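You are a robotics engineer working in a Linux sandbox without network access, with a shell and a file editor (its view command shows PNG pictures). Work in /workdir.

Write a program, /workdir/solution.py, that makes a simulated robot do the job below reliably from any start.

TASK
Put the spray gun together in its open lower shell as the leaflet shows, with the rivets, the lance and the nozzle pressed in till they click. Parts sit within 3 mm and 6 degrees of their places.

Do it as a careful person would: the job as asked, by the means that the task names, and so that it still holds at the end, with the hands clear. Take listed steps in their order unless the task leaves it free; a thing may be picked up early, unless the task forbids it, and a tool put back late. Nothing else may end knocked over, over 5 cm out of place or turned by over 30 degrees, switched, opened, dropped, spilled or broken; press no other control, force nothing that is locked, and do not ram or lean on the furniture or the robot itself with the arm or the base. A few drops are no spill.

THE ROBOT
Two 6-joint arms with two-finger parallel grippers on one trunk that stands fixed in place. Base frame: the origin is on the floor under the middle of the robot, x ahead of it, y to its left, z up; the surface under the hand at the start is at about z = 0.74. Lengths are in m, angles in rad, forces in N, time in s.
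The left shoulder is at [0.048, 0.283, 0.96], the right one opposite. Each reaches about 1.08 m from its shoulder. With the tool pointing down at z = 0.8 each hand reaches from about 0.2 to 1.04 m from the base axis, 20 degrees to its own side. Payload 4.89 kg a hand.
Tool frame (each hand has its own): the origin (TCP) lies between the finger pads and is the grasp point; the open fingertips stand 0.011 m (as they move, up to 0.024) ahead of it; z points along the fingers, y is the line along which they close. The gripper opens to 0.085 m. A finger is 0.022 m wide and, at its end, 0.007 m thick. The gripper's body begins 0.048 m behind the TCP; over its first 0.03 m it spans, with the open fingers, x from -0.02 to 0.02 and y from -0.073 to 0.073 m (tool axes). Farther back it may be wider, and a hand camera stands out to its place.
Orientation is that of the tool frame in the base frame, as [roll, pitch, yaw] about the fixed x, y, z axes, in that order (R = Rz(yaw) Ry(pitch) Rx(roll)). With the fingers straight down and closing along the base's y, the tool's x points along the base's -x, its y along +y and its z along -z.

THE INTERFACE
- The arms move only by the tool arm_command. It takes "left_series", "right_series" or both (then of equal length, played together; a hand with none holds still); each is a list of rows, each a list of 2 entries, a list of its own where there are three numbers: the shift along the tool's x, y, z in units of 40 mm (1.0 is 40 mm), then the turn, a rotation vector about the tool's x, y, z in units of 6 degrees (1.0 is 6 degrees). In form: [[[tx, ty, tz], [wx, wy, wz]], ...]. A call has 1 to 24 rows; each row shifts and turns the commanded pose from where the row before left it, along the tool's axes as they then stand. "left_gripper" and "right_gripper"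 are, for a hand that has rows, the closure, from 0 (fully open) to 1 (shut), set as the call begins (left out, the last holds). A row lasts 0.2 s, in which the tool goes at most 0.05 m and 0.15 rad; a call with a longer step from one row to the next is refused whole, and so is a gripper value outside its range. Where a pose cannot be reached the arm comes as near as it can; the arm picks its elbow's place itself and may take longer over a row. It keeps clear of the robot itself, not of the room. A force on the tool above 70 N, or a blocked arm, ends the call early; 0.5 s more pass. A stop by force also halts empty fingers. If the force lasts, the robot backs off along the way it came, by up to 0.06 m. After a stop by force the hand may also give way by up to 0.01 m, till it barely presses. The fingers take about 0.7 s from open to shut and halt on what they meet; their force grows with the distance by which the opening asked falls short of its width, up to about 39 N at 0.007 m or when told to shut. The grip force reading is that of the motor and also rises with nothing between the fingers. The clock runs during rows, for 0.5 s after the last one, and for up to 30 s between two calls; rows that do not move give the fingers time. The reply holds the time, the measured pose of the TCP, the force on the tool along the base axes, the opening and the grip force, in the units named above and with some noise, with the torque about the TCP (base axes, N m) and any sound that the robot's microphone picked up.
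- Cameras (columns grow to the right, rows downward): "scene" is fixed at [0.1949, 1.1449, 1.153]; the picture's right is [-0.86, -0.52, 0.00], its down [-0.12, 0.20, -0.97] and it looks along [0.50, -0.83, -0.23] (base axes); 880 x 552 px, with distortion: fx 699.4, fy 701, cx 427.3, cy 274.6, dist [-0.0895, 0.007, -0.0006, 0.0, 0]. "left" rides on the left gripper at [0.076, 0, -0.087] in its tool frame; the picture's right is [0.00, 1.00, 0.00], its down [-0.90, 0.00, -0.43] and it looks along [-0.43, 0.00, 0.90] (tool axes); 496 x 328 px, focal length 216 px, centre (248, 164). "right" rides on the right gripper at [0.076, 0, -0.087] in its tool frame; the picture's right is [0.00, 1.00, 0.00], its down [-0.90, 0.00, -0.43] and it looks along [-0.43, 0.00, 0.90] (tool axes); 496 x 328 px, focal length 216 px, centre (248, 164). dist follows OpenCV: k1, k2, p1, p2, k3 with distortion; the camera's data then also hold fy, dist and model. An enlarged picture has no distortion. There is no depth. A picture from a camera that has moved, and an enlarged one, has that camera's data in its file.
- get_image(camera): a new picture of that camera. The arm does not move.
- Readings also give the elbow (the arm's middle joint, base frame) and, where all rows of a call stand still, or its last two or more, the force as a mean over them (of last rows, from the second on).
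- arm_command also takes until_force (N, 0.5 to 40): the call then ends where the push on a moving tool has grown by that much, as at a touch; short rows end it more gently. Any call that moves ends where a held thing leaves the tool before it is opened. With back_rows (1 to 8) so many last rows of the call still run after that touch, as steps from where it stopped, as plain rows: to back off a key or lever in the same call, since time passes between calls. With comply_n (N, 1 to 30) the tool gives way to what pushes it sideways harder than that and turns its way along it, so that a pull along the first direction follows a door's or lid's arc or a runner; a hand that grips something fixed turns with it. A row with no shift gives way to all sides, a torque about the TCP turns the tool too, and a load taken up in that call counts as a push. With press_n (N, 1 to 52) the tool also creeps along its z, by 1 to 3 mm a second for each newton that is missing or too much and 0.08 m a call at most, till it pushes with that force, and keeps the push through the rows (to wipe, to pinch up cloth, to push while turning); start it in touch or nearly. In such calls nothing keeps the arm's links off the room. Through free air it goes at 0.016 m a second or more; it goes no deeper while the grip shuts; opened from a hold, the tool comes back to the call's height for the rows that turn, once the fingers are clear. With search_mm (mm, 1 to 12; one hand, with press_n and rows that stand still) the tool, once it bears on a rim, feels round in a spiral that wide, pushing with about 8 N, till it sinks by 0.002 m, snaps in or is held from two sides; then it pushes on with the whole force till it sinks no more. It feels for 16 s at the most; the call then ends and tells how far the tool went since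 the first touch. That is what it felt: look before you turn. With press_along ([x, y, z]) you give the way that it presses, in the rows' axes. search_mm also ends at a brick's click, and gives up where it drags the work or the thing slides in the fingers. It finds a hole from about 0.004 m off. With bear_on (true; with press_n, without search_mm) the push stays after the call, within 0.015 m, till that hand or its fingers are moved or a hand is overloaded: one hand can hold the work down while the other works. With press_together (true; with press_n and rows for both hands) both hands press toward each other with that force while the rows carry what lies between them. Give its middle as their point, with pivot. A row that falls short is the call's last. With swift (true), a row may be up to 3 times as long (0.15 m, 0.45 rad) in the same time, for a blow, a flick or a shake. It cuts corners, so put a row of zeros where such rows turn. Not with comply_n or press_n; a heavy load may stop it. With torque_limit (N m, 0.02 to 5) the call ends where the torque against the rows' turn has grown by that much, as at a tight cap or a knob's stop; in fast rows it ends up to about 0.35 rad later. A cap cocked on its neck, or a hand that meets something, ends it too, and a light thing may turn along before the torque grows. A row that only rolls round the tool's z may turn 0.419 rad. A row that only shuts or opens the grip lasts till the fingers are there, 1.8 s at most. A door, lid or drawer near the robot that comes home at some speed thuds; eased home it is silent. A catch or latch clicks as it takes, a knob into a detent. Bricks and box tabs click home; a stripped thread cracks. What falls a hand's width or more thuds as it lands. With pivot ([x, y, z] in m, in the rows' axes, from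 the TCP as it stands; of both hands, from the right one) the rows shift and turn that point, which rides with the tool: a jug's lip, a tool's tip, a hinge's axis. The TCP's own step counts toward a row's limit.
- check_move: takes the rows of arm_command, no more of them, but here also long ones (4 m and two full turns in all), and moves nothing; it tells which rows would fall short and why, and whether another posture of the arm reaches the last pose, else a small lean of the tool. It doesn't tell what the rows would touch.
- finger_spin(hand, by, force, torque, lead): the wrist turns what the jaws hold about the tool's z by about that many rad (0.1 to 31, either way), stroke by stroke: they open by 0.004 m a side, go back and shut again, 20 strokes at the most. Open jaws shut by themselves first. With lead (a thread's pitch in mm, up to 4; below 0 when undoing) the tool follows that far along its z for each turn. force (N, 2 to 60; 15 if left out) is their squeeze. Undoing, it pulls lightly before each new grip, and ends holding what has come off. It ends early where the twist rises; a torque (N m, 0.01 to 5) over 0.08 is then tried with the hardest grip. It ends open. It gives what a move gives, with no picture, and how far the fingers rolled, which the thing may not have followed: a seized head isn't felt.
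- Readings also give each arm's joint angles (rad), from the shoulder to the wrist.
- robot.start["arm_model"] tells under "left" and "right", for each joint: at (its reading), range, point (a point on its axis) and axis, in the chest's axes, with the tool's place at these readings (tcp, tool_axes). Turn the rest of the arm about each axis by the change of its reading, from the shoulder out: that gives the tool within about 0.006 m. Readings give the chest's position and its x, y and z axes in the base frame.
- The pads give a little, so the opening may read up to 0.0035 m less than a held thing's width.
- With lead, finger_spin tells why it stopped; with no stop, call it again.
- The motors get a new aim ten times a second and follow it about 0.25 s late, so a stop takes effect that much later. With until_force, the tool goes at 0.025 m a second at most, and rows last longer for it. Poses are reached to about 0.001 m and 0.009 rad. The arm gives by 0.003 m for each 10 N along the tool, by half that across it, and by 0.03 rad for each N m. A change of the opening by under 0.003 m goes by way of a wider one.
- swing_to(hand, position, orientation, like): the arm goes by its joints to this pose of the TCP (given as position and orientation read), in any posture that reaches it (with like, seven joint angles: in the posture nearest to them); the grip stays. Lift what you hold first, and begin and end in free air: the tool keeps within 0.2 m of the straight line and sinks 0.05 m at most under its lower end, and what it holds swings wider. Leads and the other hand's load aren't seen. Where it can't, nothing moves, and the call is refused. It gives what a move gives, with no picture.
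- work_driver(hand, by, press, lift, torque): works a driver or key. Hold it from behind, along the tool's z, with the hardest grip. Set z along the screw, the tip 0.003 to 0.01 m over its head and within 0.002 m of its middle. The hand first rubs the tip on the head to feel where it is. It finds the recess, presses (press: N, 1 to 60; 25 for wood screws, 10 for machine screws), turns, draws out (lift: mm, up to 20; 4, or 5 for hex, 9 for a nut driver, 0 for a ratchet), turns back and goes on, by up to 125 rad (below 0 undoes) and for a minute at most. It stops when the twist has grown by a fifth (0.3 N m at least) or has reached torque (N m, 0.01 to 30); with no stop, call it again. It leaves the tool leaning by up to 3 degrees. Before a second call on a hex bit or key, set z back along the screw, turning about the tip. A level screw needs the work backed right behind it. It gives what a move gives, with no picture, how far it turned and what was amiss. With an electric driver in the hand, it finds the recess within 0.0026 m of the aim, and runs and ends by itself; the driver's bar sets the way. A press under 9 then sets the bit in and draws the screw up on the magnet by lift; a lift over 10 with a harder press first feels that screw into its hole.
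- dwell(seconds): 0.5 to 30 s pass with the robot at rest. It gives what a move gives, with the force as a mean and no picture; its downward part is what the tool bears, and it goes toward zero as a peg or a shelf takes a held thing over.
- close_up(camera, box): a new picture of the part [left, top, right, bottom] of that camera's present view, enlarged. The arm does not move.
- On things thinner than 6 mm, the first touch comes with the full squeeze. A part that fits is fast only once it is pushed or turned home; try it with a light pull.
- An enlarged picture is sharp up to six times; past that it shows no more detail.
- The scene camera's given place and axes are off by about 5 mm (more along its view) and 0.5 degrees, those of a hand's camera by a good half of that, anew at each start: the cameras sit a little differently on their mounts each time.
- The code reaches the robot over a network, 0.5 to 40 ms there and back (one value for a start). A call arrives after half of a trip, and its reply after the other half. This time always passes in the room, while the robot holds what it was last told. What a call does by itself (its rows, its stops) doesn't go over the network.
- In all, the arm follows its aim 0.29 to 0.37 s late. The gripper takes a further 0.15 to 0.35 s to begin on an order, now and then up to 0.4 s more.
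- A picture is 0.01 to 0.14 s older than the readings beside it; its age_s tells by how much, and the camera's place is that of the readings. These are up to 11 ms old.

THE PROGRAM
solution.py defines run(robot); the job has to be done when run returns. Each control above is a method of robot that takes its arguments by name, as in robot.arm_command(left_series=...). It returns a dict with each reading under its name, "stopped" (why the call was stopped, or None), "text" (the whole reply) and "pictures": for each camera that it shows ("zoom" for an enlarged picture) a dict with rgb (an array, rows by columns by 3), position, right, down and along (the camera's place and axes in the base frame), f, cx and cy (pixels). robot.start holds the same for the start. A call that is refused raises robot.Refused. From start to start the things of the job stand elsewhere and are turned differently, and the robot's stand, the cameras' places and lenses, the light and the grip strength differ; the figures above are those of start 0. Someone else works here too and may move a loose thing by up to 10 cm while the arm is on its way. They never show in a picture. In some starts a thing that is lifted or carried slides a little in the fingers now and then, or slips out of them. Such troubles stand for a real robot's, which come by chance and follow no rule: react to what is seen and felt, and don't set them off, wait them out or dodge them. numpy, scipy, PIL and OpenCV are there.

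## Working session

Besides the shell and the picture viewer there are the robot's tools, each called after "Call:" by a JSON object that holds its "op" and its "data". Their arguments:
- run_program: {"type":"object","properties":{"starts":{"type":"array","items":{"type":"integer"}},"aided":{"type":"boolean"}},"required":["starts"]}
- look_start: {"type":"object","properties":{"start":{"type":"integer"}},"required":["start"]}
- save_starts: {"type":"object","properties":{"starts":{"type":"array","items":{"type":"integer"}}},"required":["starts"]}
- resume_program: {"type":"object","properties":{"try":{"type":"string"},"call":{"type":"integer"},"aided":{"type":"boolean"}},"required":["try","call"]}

Start 0 reads:
t: 0.0
left_position: [0.557, 0.2424, 0.9999]
left_orientation: [-3.142, 0.0, 3.14]
left_ft_force: [0.6, -0.1, 0.0]
left_moment: [0.02, 0.02, 0.02]
left_grip_width: 0.0854
left_gripper_force: 0.1
left_joint angles: [0.087, 0.105, 0.0, 1.833, 1.939, 1.571, 0.086]
left_elbow: [0.103, 0.4071, 1.3819]
right_position: [0.6059, -0.2335, 1.0245]
right_orientation: [3.142, 0.0, -3.141]
right_ft_force: [-0.1, -0.7, -0.1]
right_moment: [0.0, 0.02, -0.01]
right_grip_width: 0.0851
right_gripper_force: 0.1
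right_joint angles: [0.096, 0.202, 0.0, 1.653, 1.855, 1.571, 0.096]
right_elbow: [0.1434, -0.4046, 1.3782]
chest position: [-0.0, 0.0001, 0.96]
chest axes: [[1.0, -0.0004, 0.0], [0.0004, 1.0, 0.0], [0.0, 0.0, 1.0]]
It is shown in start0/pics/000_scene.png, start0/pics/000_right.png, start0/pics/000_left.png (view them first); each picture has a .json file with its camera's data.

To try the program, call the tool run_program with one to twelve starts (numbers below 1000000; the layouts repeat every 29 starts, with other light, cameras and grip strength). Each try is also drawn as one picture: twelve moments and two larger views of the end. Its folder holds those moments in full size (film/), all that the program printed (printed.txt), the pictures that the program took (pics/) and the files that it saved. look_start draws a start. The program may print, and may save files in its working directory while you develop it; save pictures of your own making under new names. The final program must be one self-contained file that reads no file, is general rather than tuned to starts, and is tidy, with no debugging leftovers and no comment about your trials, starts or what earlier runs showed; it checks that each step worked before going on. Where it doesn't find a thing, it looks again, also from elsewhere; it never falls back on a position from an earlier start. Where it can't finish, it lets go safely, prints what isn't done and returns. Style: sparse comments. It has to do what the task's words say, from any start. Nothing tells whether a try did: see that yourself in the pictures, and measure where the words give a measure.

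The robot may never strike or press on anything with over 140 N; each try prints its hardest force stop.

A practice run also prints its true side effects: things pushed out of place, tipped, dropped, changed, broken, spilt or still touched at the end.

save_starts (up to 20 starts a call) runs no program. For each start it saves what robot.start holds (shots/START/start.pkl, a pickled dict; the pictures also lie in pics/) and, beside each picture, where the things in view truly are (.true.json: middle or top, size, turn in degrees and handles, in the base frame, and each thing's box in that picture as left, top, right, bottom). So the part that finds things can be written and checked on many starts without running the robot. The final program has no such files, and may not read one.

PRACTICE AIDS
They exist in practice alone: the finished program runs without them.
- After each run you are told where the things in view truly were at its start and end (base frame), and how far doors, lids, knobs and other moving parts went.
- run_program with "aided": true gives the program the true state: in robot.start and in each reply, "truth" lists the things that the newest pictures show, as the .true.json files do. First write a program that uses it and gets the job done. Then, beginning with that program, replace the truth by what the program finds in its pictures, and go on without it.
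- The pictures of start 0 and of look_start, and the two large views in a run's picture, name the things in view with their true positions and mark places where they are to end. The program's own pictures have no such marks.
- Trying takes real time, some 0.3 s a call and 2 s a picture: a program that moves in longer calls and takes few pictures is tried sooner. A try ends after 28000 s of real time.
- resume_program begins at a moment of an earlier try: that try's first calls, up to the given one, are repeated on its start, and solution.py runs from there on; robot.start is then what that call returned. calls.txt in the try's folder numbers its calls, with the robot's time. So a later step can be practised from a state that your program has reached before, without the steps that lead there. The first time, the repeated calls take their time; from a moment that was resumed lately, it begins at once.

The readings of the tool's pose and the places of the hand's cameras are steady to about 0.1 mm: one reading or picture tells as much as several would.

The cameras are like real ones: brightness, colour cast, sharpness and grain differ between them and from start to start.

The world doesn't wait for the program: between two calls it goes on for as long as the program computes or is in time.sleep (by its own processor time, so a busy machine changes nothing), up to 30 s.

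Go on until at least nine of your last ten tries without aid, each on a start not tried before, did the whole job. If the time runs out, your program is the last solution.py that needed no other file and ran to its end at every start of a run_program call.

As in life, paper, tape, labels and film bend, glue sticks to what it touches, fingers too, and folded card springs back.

```bash
cd /workdir; ls -laR . | head -50; for f in start0/pics/*.json; do echo $f; cat $f; echo; done; nproc; free -g; python3 -V
```

```text
.:
total 16
drwxr-xr-x  4 agent agent 4096 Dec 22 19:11 .
drwxr-xr-x 22 root  root  4096 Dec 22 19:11 ..
drwxr-xr-x  2 agent agent 4096 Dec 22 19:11 pics
drwxr-xr-x  3 agent agent 4096 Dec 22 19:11 start0

./pics:
total 8
drwxr-xr-x 2 agent agent 4096 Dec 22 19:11 .
drwxr-xr-x 4 agent agent 4096 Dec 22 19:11 ..

./start0:
total 12
drwxr-xr-x 3 agent agent 4096 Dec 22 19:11 .
drwxr-xr-x 4 agent agent 4096 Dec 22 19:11 ..
drwxr-xr-x 2 agent agent 4096 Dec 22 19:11 pics

./start0/pics:
total 1004
drwxr-xr-x 2 agent agent   4096 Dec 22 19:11 .
drwxr-xr-x 3 agent agent   4096 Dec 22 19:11 ..
-rw-r--r-- 1 agent agent    195 Jan  1  1970 000_left.json
-rw-r--r-- 1 agent agent 197042 Jan  1  1970 000_left.png
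-rw-r--r-- 1 agent agent    195 Jan  1  1970 000_right.json
-rw-r--r-- 1 agent agent 229423 Jan  1  1970 000_right.png
-rw-r--r-- 1 agent agent    273 Jan  1  1970 000_scene.json
-rw-r--r-- 1 agent agent 570033 Jan  1  1970 000_scene.png
start0/pics/000_left.json
{"position": [0.4812, 0.2425, 1.0866], "right": [-0.0012, 1.0, -0.0002], "down": [0.9032, 0.0012, 0.4295], "along": [0.4295, 0.0003, -0.9031], "f": 215.6, "cx": 248.0, "cy": 164.0, "age_s": 0.02}
start0/pics/000_right.json
{"position": [0.5296, -0.232, 1.112], "right": [-0.0012, 1.0, -0.0003], "down": [0.9032, 0.0012, 0.4293], "along": [0.4293, 0.0003, -0.9032], "f": 215.6, "cx": 248.0, "cy": 164.0, "age_s": 0.022}
start0/pics/000_scene.json
{"position": [0.1949, 1.1449, 1.153], "right": [-0.8555, -0.5178, 0.0], "down": [-0.1194, 0.1972, -0.9731], "along": [0.5039, -0.8324, -0.2306], "f": 699.4, "cx": 427.3, "cy": 274.6, "fy": 701.0, "dist": [-0.0895, 0.007, -0.0006, 0.0, 0], "model": "radial", "age_s": 0.091}
2
               total        used        free      shared  buff/cache   available
Mem:               3           0           3           0           0           3
Swap:              0           0           0
Python 3.13.15
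```

View /workdir/start0/pics/000_scene.png

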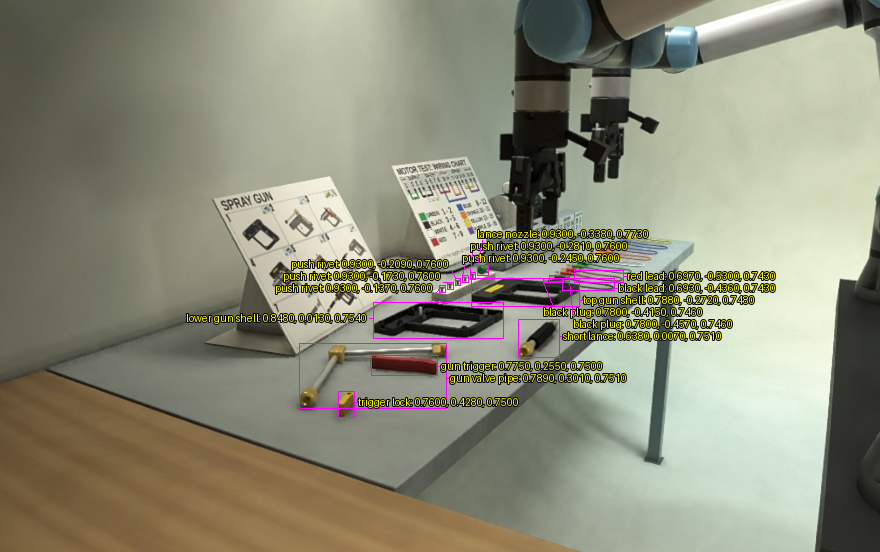

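View /workdir/start0/pics/000_right.png

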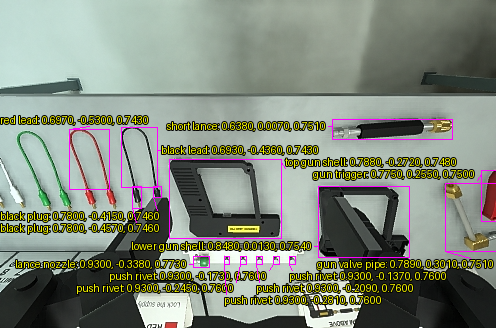

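View /workdir/start0/pics/000_left.png

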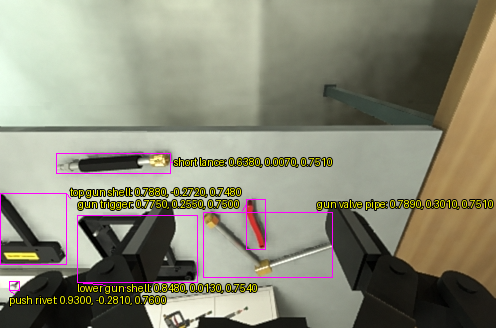

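Call:
{"op": "save_starts", "data": {"starts": [0,1,2,3,4,5,6,7,8,9,10,11,12,13,14]}}

```text
shots/0: start.pkl, pics/000_scene.true.json, pics/000_right.true.json, pics/000_left.true.json
shots/1: start.pkl, pics/000_scene.true.json, pics/000_right.true.json, pics/000_left.true.json
shots/2: start.pkl, pics/000_scene.true.json, pics/000_right.true.json, pics/000_left.true.json
shots/3: start.pkl, pics/000_scene.true.json, pics/000_right.true.json, pics/000_left.true.json
shots/4: start.pkl, pics/000_scene.true.json, pics/000_right.true.json, pics/000_left.true.json
shots/5: start.pkl, pics/000_scene.true.json, pics/000_right.true.json, pics/000_left.true.json
shots/6: start.pkl, pics/000_scene.true.json, pics/000_right.true.json, pics/000_left.true.json
shots/7: start.pkl, pics/000_scene.true.json, pics/000_right.true.json, pics/000_left.true.json
shots/8: start.pkl, pics/000_scene.true.json, pics/000_right.true.json, pics/000_left.true.json
shots/9: start.pkl, pics/000_scene.true.json, pics/000_right.true.json, pics/000_left.true.json
shots/10: start.pkl, pics/000_scene.true.json, pics/000_right.true.json, pics/000_left.true.json
shots/11: start.pkl, pics/000_scene.true.json, pics/000_right.true.json, pics/000_left.true.json
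shots/12: start.pkl, pics/000_scene.true.json, pics/000_right.true.json, pics/000_left.true.json
shots/13: start.pkl, pics/000_scene.true.json, pics/000_right.true.json, pics/000_left.true.json
shots/14: start.pkl, pics/000_scene.true.json, pics/000_right.true.json, pics/000_left.true.json
```

Call:
{"op": "look_start", "data": {"start": 1}}

```text
t: 0.0
left_position: [0.6066, 0.1786, 1.0849]
left_orientation: [-3.14, 0.001, 3.142]
left_ft_force: [0.6, -0.1, 0.5]
left_moment: [0.01, -0.02, 0.03]
left_grip_width: 0.0853
left_gripper_force: 0.1
left_joint angles: [0.19, 0.22, 0.0, 1.473, 1.695, 1.571, 0.19]
left_elbow: [0.1484, 0.3981, 1.3746]
right_position: [0.6566, -0.2955, 1.0492]
right_orientation: [3.141, 0.0, 3.142]
right_ft_force: [0.7, -0.6, 0.3]
right_moment: [0.02, 0.0, -0.04]
right_grip_width: 0.0852
right_gripper_force: 0.2
right_joint angles: [-0.016, 0.264, 0.0, 1.511, 1.775, 1.571, -0.016]
right_elbow: [0.1721, -0.414, 1.3708]
chest position: [0.0001, 0.0001, 0.9599]
chest axes: [[1.0, 0.0, 0.0], [0.0, 1.0, 0.0], [0.0, 0.0, 1.0]]
pictures: runs/002_start1/pics/000_scene.png, runs/002_start1/pics/000_right.png, runs/002_start1/pics/000_left.png
```

```bash
cd /workdir; ls -R shots/0 runs; for f in shots/0/pics/*.true.json; do echo $f; python3 -c "
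import json,sys
d=json.load(open('$f'))
if isinstance(d,dict):
    for k,v in d.items(): print(k,v)
else:
    for v in d: print(v)
"; done; python3 -c "
import pickle
d=pickle.load(open('shots/0/start.pkl','rb'))
for k,v in d.items():
    if k!='pictures': print(k,':',v)
for k,v in d['pictures'].items():
    print(k,{a:(b if a!='rgb' else b.shape) for a,b in v.items()})
"; pip list 2>/dev/null
```

```text
runs:
002_start1

runs/002_start1:
pics

runs/002_start1/pics:
000_left.json
000_left.png
000_right.json
000_right.png
000_scene.json
000_scene.png

shots/0:
pics
start.pkl

shots/0/pics:
000_left.json
000_left.png
000_left.true.json
000_right.json
000_right.png
000_right.true.json
000_scene.json
000_scene.png
000_scene.true.json
shots/0/pics/000_left.true.json
time_s 0.0
things [{'name': 'lower gun shell', 'centre': [0.848, 0.013, 0.754], 'size': [0.213, 0.179, 0.028], 'yaw': -90.0, 'tilt': 0, 'foot_top_z': [0.74, 0.768], 'box': [77, 215, 197, 282]}, {'name': 'gun valve pipe', 'centre': [0.789, 0.301, 0.751], 'size': [0.022, 0.195, 0.247], 'yaw': 130.0, 'tilt': 90, 'foot_top_z': [0.74, 0.762], 'box': [203, 212, 332, 277]}, {'name': 'gun trigger', 'centre': [0.775, 0.255, 0.75], 'size': [0.023, 0.112, 0.02], 'yaw': -80.0, 'tilt': 0, 'foot_top_z': [0.74, 0.76], 'box': [246, 199, 265, 249]}, {'name': 'trigger lock', 'centre': [0.76, 0.428, 0.75], 'size': [0.044, 0.014, 0.02], 'yaw': -71.0, 'tilt': 0, 'foot_top_z': [0.74, 0.76]}, {'name': 'top gun shell', 'centre': [0.788, -0.272, 0.748], 'size': [0.213, 0.179, 0.016], 'yaw': -91.0, 'tilt': 0, 'foot_top_z': [0.74, 0.756], 'box': [0, 193, 66, 264]}, {'name': 'push rivet', 'centre': [0.93, -0.137, 0.76], 'size': [0.013, 0.013, 0.032], 'yaw': 180.0, 'tilt': 0, 'foot_top_z': [0.744, 0.776]}, {'name': 'push rivet', 'centre': [0.93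, -0.173, 0.76], 'size': [0.013, 0.013, 0.032], 'yaw': 180.0, 'tilt': 0, 'foot_top_z': [0.744, 0.776]}, {'name': 'push rivet', 'centre': [0.93, -0.209, 0.76], 'size': [0.013, 0.013, 0.032], 'yaw': 180.0, 'tilt': 0, 'foot_top_z': [0.744, 0.776]}, {'name': 'push rivet', 'centre': [0.93, -0.245, 0.76], 'size': [0.013, 0.013, 0.032], 'yaw': 180.0, 'tilt': 0, 'foot_top_z': [0.744, 0.776]}, {'name': 'push rivet', 'centre': [0.93, -0.281, 0.76], 'size': [0.013, 0.013, 0.032], 'yaw': 180.0, 'tilt': 0, 'foot_top_z': [0.744, 0.776], 'box': [9, 281, 19, 290]}, {'name': 'short lance', 'centre': [0.638, 0.007, 0.751], 'size': [0.023, 0.027, 0.191], 'yaw': 20.0, 'tilt': 90, 'foot_top_z': [0.74, 0.763], 'box': [56, 153, 170, 173]}, {'name': 'lance nozzle', 'centre': [0.93, -0.338, 0.773], 'size': [0.022, 0.022, 0.032], 'yaw': -167.0, 'tilt': 90, 'foot_top_z': [0.762, 0.784]}, {'name': 'black lead', 'centre': [0.693, -0.436, 0.743], 'corners': [[0.645, -0.453, 0.742], [0.757, -0.457, 0.746], [0.757, -0.415, 0.746], [0.642, -0.422, 0.742]], 'top_z': 0.746}, {'name': 'black plug', 'centre': [0.78, -0.415, 0.746], 'size': [0.011, 0.011, 0.051], 'yaw': -90.0, 'tilt': 90, 'foot_top_z': [0.74, 0.751]}, {'name': 'black plug', 'centre': [0.78, -0.457, 0.746], 'size': [0.011, 0.011, 0.051], 'yaw': -90.0, 'tilt': 90, 'foot_top_z': [0.74, 0.751]}, {'name': 'red lead', 'centre': [0.697, -0.53, 0.743], 'corners': [[0.647, -0.544, 0.742], [0.761, -0.551, 0.746], [0.761, -0.509, 0.746], [0.649, -0.513, 0.742]], 'top_z': 0.746}]
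shots/0/pics/000_right.true.json
time_s 0.0
things [{'name': 'lower gun shell', 'centre': [0.848, 0.013, 0.754], 'size': [0.213, 0.179, 0.028], 'yaw': -90.0, 'tilt': 0, 'foot_top_z': [0.74, 0.768], 'box': [318, 186, 409, 257]}, {'name': 'gun valve pipe', 'centre': [0.789, 0.301, 0.751], 'size': [0.022, 0.195, 0.247], 'yaw': 130.0, 'tilt': 90, 'foot_top_z': [0.74, 0.762], 'box': [445, 183, 496, 251]}, {'name': 'gun trigger', 'centre': [0.775, 0.255, 0.75], 'size': [0.023, 0.112, 0.02], 'yaw': -80.0, 'tilt': 0, 'foot_top_z': [0.74, 0.76], 'box': [481, 170, 496, 221]}, {'name': 'trigger lock', 'centre': [0.76, 0.428, 0.75], 'size': [0.044, 0.014, 0.02], 'yaw': -71.0, 'tilt': 0, 'foot_top_z': [0.74, 0.76]}, {'name': 'top gun shell', 'centre': [0.788, -0.272, 0.748], 'size': [0.213, 0.179, 0.016], 'yaw': -91.0, 'tilt': 0, 'foot_top_z': [0.74, 0.756], 'box': [169, 159, 281, 238]}, {'name': 'push rivet', 'centre': [0.93, -0.137, 0.76], 'size': [0.013, 0.013, 0.032], 'yaw': 180.0, 'tilt': 0, 'foot_top_z': [0.744, 0.776], 'box': [289, 256, 295, 264]}, {'name': 'push rivet', 'centre': [0.93, -0.173, 0.76], 'size': [0.013, 0.013, 0.032], 'yaw': 180.0, 'tilt': 0, 'foot_top_z': [0.744, 0.776], 'box': [273, 256, 279, 264]}, {'name': 'push rivet', 'centre': [0.93, -0.209, 0.76], 'size': [0.013, 0.013, 0.032], 'yaw': 180.0, 'tilt': 0, 'foot_top_z': [0.744, 0.776], 'box': [256, 256, 262, 264]}, {'name': 'push rivet', 'centre': [0.93, -0.245, 0.76], 'size': [0.013, 0.013, 0.032], 'yaw': 180.0, 'tilt': 0, 'foot_top_z': [0.744, 0.776], 'box': [240, 256, 246, 264]}, {'name': 'push rivet', 'centre': [0.93, -0.281, 0.76], 'size': [0.013, 0.013, 0.032], 'yaw': 180.0, 'tilt': 0, 'foot_top_z': [0.744, 0.776], 'box': [224, 256, 229, 264]}, {'name': 'short lance', 'centre': [0.638, 0.007, 0.751], 'size':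 [0.023, 0.027, 0.191], 'yaw': 20.0, 'tilt': 90, 'foot_top_z': [0.74, 0.763], 'box': [332, 119, 452, 139]}, {'name': 'lance nozzle', 'centre': [0.93, -0.338, 0.773], 'size': [0.022, 0.022, 0.032], 'yaw': -167.0, 'tilt': 90, 'foot_top_z': [0.762, 0.784], 'box': [193, 256, 209, 267]}, {'name': 'black lead', 'centre': [0.693, -0.436, 0.743], 'corners': [[0.645, -0.453, 0.742], [0.757, -0.457, 0.746], [0.757, -0.415, 0.746], [0.642, -0.422, 0.742]], 'top_z': 0.746, 'box': [121, 127, 157, 187]}, {'name': 'black plug', 'centre': [0.78, -0.415, 0.746], 'size': [0.011, 0.011, 0.051], 'yaw': -90.0, 'tilt': 90, 'foot_top_z': [0.74, 0.751], 'box': [153, 186, 161, 197]}, {'name': 'black plug', 'centre': [0.78, -0.457, 0.746], 'size': [0.011, 0.011, 0.051], 'yaw': -90.0, 'tilt': 90, 'foot_top_z': [0.74, 0.751], 'box': [132, 186, 141, 208]}, {'name': 'red lead', 'centre': [0.697, -0.53, 0.743], 'corners': [[0.647, -0.544, 0.742], [0.761, -0.551, 0.746], [0.761, -0.509, 0.746], [0.649, -0.513, 0.742]], 'top_z': 0.746, 'box': [69, 129, 109, 189]}]
shots/0/pics/000_scene.true.json
time_s 0.0
things [{'name': 'lower gun shell', 'centre': [0.848, 0.013, 0.754], 'size': [0.213, 0.179, 0.028], 'yaw': -90.0, 'tilt': 0, 'foot_top_z': [0.74, 0.768], 'box': [373, 302, 503, 338]}, {'name': 'gun valve pipe', 'centre': [0.789, 0.301, 0.751], 'size': [0.022, 0.195, 0.247], 'yaw': 130.0, 'tilt': 90, 'foot_top_z': [0.74, 0.762], 'box': [299, 343, 446, 408]}, {'name': 'gun trigger', 'centre': [0.775, 0.255, 0.75], 'size': [0.023, 0.112, 0.02], 'yaw': -80.0, 'tilt': 0, 'foot_top_z': [0.74, 0.76], 'box': [371, 355, 437, 375]}, {'name': 'trigger lock', 'centre': [0.76, 0.428, 0.75], 'size': [0.044, 0.014, 0.02], 'yaw': -71.0, 'tilt': 0, 'foot_top_z': [0.74, 0.76], 'box': [338, 391, 354, 417]}, {'name': 'top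 gun shell', 'centre': [0.788, -0.272, 0.748], 'size': [0.213, 0.179, 0.016], 'yaw': -91.0, 'tilt': 0, 'foot_top_z': [0.74, 0.756], 'box': [471, 278, 579, 306]}, {'name': 'push rivet', 'centre': [0.93, -0.137, 0.76], 'size': [0.013, 0.013, 0.032], 'yaw': 180.0, 'tilt': 0, 'foot_top_z': [0.744, 0.776], 'box': [439, 285, 445, 292]}, {'name': 'push rivet', 'centre': [0.93, -0.173, 0.76], 'size': [0.013, 0.013, 0.032], 'yaw': 180.0, 'tilt': 0, 'foot_top_z': [0.744, 0.776], 'box': [447, 282, 453, 289]}, {'name': 'push rivet', 'centre': [0.93, -0.209, 0.76], 'size': [0.013, 0.013, 0.032], 'yaw': 180.0, 'tilt': 0, 'foot_top_z': [0.744, 0.776], 'box': [455, 278, 460, 285]}, {'name': 'push rivet', 'centre': [0.93, -0.245, 0.76], 'size': [0.013, 0.013, 0.032], 'yaw': 180.0, 'tilt': 0, 'foot_top_z': [0.744, 0.776], 'box': [462, 275, 468, 282]}, {'name': 'push rivet', 'centre': [0.93, -0.281, 0.76], 'size': [0.013, 0.013, 0.032], 'yaw': 180.0, 'tilt': 0, 'foot_top_z': [0.744, 0.776], 'box': [470, 272, 475, 279]}, {'name': 'short lance', 'centre': [0.638, 0.007, 0.751], 'size': [0.023, 0.027, 0.191], 'yaw': 20.0, 'tilt': 90, 'foot_top_z': [0.74, 0.763], 'box': [518, 319, 559, 357]}, {'name': 'lance nozzle', 'centre': [0.93, -0.338, 0.773], 'size': [0.022, 0.022, 0.032], 'yaw': -167.0, 'tilt': 90, 'foot_top_z': [0.762, 0.784], 'box': [477, 265, 488, 275]}, {'name': 'black lead', 'centre': [0.693, -0.436, 0.743], 'corners': [[0.645, -0.453, 0.742], [0.757, -0.457, 0.746], [0.757, -0.415, 0.746], [0.642, -0.422, 0.742]], 'top_z': 0.746, 'box': [562, 278, 614, 290]}, {'name': 'black plug', 'centre': [0.78, -0.415, 0.746], 'size': [0.011, 0.011, 0.051], 'yaw': -90.0, 'tilt': 90, 'foot_top_z': [0.74, 0.751], 'box': [543, 278, 563, 282]}, {'name': 'black plug', 'centre': [0.78, -0.457, 0.746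], 'size': [0.011, 0.011, 0.051], 'yaw': -90.0, 'tilt': 90, 'foot_top_z': [0.74, 0.751], 'box': [549, 275, 569, 281]}, {'name': 'red lead', 'centre': [0.697, -0.53, 0.743], 'corners': [[0.647, -0.544, 0.742], [0.761, -0.551, 0.746], [0.761, -0.509, 0.746], [0.649, -0.513, 0.742]], 'top_z': 0.746, 'box': [574, 270, 623, 282]}]
stopped : None
text : t: 0.0
left_position: [0.557, 0.2424, 0.9999]
left_orientation: [-3.142, 0.0, 3.14]
left_ft_force: [0.6, -0.1, 0.0]
left_moment: [0.02, 0.02, 0.02]
left_grip_width: 0.0854
left_gripper_force: 0.1
left_joint angles: [0.087, 0.105, 0.0, 1.833, 1.939, 1.571, 0.086]
left_elbow: [0.103, 0.4071, 1.3819]
right_position: [0.6059, -0.2335, 1.0245]
right_orientation: [3.142, 0.0, -3.141]
right_ft_force: [-0.1, -0.7, -0.1]
right_moment: [0.0, 0.02, -0.01]
right_grip_width: 0.0851
right_gripper_force: 0.1
right_joint angles: [0.096, 0.202, 0.0, 1.653, 1.855, 1.571, 0.096]
right_elbow: [0.1434, -0.4046, 1.3782]
chest position: [-0.0, 0.0001, 0.96]
chest axes: [[1.0, -0.0004, 0.0], [0.0004, 1.0, 0.0], [0.0, 0.0, 1.0]]
t : 0.0
left_position : [0.557, 0.2424, 0.9999]
left_orientation : [-3.142, 0.0, 3.14]
left_ft_force : [0.6, -0.1, 0.0]
left_moment : [0.02, 0.02, 0.02]
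left_grip_width : 0.0854
left_gripper_force : 0.1
left_joint angles : [0.087, 0.105, 0.0, 1.833, 1.939, 1.571, 0.086]
left_elbow : [0.103, 0.4071, 1.3819]
right_position : [0.6059, -0.2335, 1.0245]
right_orientation : [3.142, 0.0, -3.141]
right_ft_force : [-0.1, -0.7, -0.1]
right_moment : [0.0, 0.02, -0.01]
right_grip_width : 0.0851
right_gripper_force : 0.1
right_joint angles : [0.096, 0.202, 0.0, 1.653, 1.855, 1.571, 0.096]
right_elbow : [0.1434, -0.4046, 1.3782]
chest position : [-0.0, 0.0001, 0.96]
chest axes : [[1.0, -0.0004, 0.0], [0.0004, 1.0, 0.0], [0.0, 0.0, 1.0]]
arm_model : {'left': {'at': [0.08657, 0.10542, 0.0, 1.83312, 1.93871, 1.5708, 0.08604], 'range': [[-2.96706, 2.96706], [-1.65806, 1.95477], [0.0, 0.0], [0.03491, 2.86234], [-1.15192, 4.76475], [-2.96706, 2.96706], [-3.05433, 3.05433]], 'point': [[0.06, 0.42, 0.0], [0.0481, 0.2825, 0.0], [0.0481, 0.2825, 0.0], [0.104, 0.4092, 0.4226], [0.4684, 0.3776, 0.2817], [0.4574, 0.251, 0.2817], [0.557, 0.2424, 0.1817]], 'axis': [[0.0, 0.0, -1.0], [0.0864, 0.9963, 0.0], [0.0, 0.0, 0.0], [0.0864, 0.9963, 0.0], [-0.0864, -0.9963, 0.0], [0.9963, -0.0864, 0.0001], [-0.0001, 0.0001, 1.0]], 'slides': [False, False, False, False, False, False, False], 'tcp': [0.557, 0.2424, 0.0396], 'tool_axes': [[-1.0, 0.0005, -0.0001], [0.0005, 1.0, -0.0001], [0.0001, -0.0001, -1.0]]}, 'right': {'at': [0.09529, 0.20211, 0.0, 1.65283, 1.85494, 1.57115, 0.09582], 'range': [[-2.96706, 2.96706], [-1.65806, 1.95477], [0.0, 0.0], [0.03491, 2.86234], [-1.15192, 4.76475], [-2.96706, 2.96706], [-3.05433, 3.05433]], 'point': [[0.06, -0.42, 0.0], [0.0469, -0.2826, 0.0], [0.0469, -0.2826, 0.0], [0.1443, -0.4049, 0.4163], [0.5189, -0.3691, 0.3065], [0.5068, -0.2427, 0.3065], [0.6063, -0.2332, 0.2065]], 'axis': [[0.0, 0.0, 1.0], [-0.0952, 0.9955, 0.0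], [0.0, 0.0, 0.0], [-0.0952, 0.9955, 0.0], [0.0952, -0.9955, 0.0], [-0.9955, -0.0952, 0.0], [0.0001, -0.0003, -1.0]], 'slides': [False, False, False, False, False, False, False], 'tcp': [0.6063, -0.2332, 0.0644], 'tool_axes': [[-1.0, 0.0004, -0.0001], [0.0004, 1.0, -0.0003], [0.0001, -0.0003, -1.0]]}}
scene {'position': array([0.1949, 1.1449, 1.153 ]), 'right': array([-0.8555, -0.5178,  0.    ]), 'down': array([-0.1194,  0.1972, -0.9731]), 'along': array([ 0.5039, -0.8324, -0.2306]), 'f': 699.4, 'cx': 427.3, 'cy': 274.6, 'fy': 701.0, 'dist': array([-0.0895,  0.007 , -0.0006,  0.    ,  0.    ]), 'model': 'radial', 'age_s': 0.091, 'rgb': (552, 880, 3)}
right {'position': array([ 0.5296, -0.232 ,  1.112 ]), 'right': array([-1.2e-03,  1.0e+00, -3.0e-04]), 'down': array([0.9032, 0.0012, 0.4293]), 'along': array([ 4.293e-01,  3.000e-04, -9.032e-01]), 'f': 215.6, 'cx': 248.0, 'cy': 164.0, 'age_s': 0.022, 'rgb': (328, 496, 3)}
left {'position': array([0.4812, 0.2425, 1.0866]), 'right': array([-1.2e-03,  1.0e+00, -2.0e-04]), 'down': array([0.9032, 0.0012, 0.4295]), 'along': array([ 4.295e-01,  3.000e-04, -9.031e-01]), 'f': 215.6, 'cx': 248.0, 'cy': 164.0, 'age_s': 0.02, 'rgb': (328, 496, 3)}
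```

View /workdir/runs/002_start1/pics/000_scene.png

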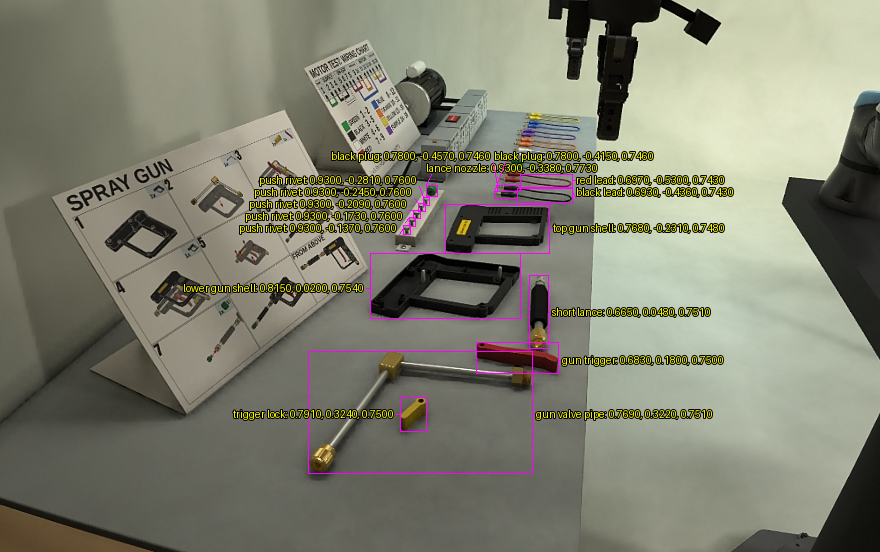

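Call:
{"op": "save_starts", "data": {"starts": [15,16,17,18,19,20,21,22,23,24,25,26,27,28]}}

```text
shots/15: start.pkl, pics/000_scene.true.json, pics/000_right.true.json, pics/000_left.true.json
shots/16: start.pkl, pics/000_scene.true.json, pics/000_right.true.json, pics/000_left.true.json
shots/17: start.pkl, pics/000_scene.true.json, pics/000_right.true.json, pics/000_left.true.json
shots/18: start.pkl, pics/000_scene.true.json, pics/000_right.true.json, pics/000_left.true.json
shots/19: start.pkl, pics/000_scene.true.json, pics/000_right.true.json, pics/000_left.true.json
shots/20: start.pkl, pics/000_scene.true.json, pics/000_right.true.json, pics/000_left.true.json
shots/21: start.pkl, pics/000_scene.true.json, pics/000_right.true.json, pics/000_left.true.json
shots/22: start.pkl, pics/000_scene.true.json, pics/000_right.true.json, pics/000_left.true.json
shots/23: start.pkl, pics/000_scene.true.json, pics/000_right.true.json, pics/000_left.true.json
shots/24: start.pkl, pics/000_scene.true.json, pics/000_right.true.json, pics/000_left.true.json
shots/25: start.pkl, pics/000_scene.true.json, pics/000_right.true.json, pics/000_left.true.json
shots/26: start.pkl, pics/000_scene.true.json, pics/000_right.true.json, pics/000_left.true.json
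shots/27: start.pkl, pics/000_scene.true.json, pics/000_right.true.json, pics/000_left.true.json
shots/28: start.pkl, pics/000_scene.true.json, pics/000_right.true.json, pics/000_left.true.json
```

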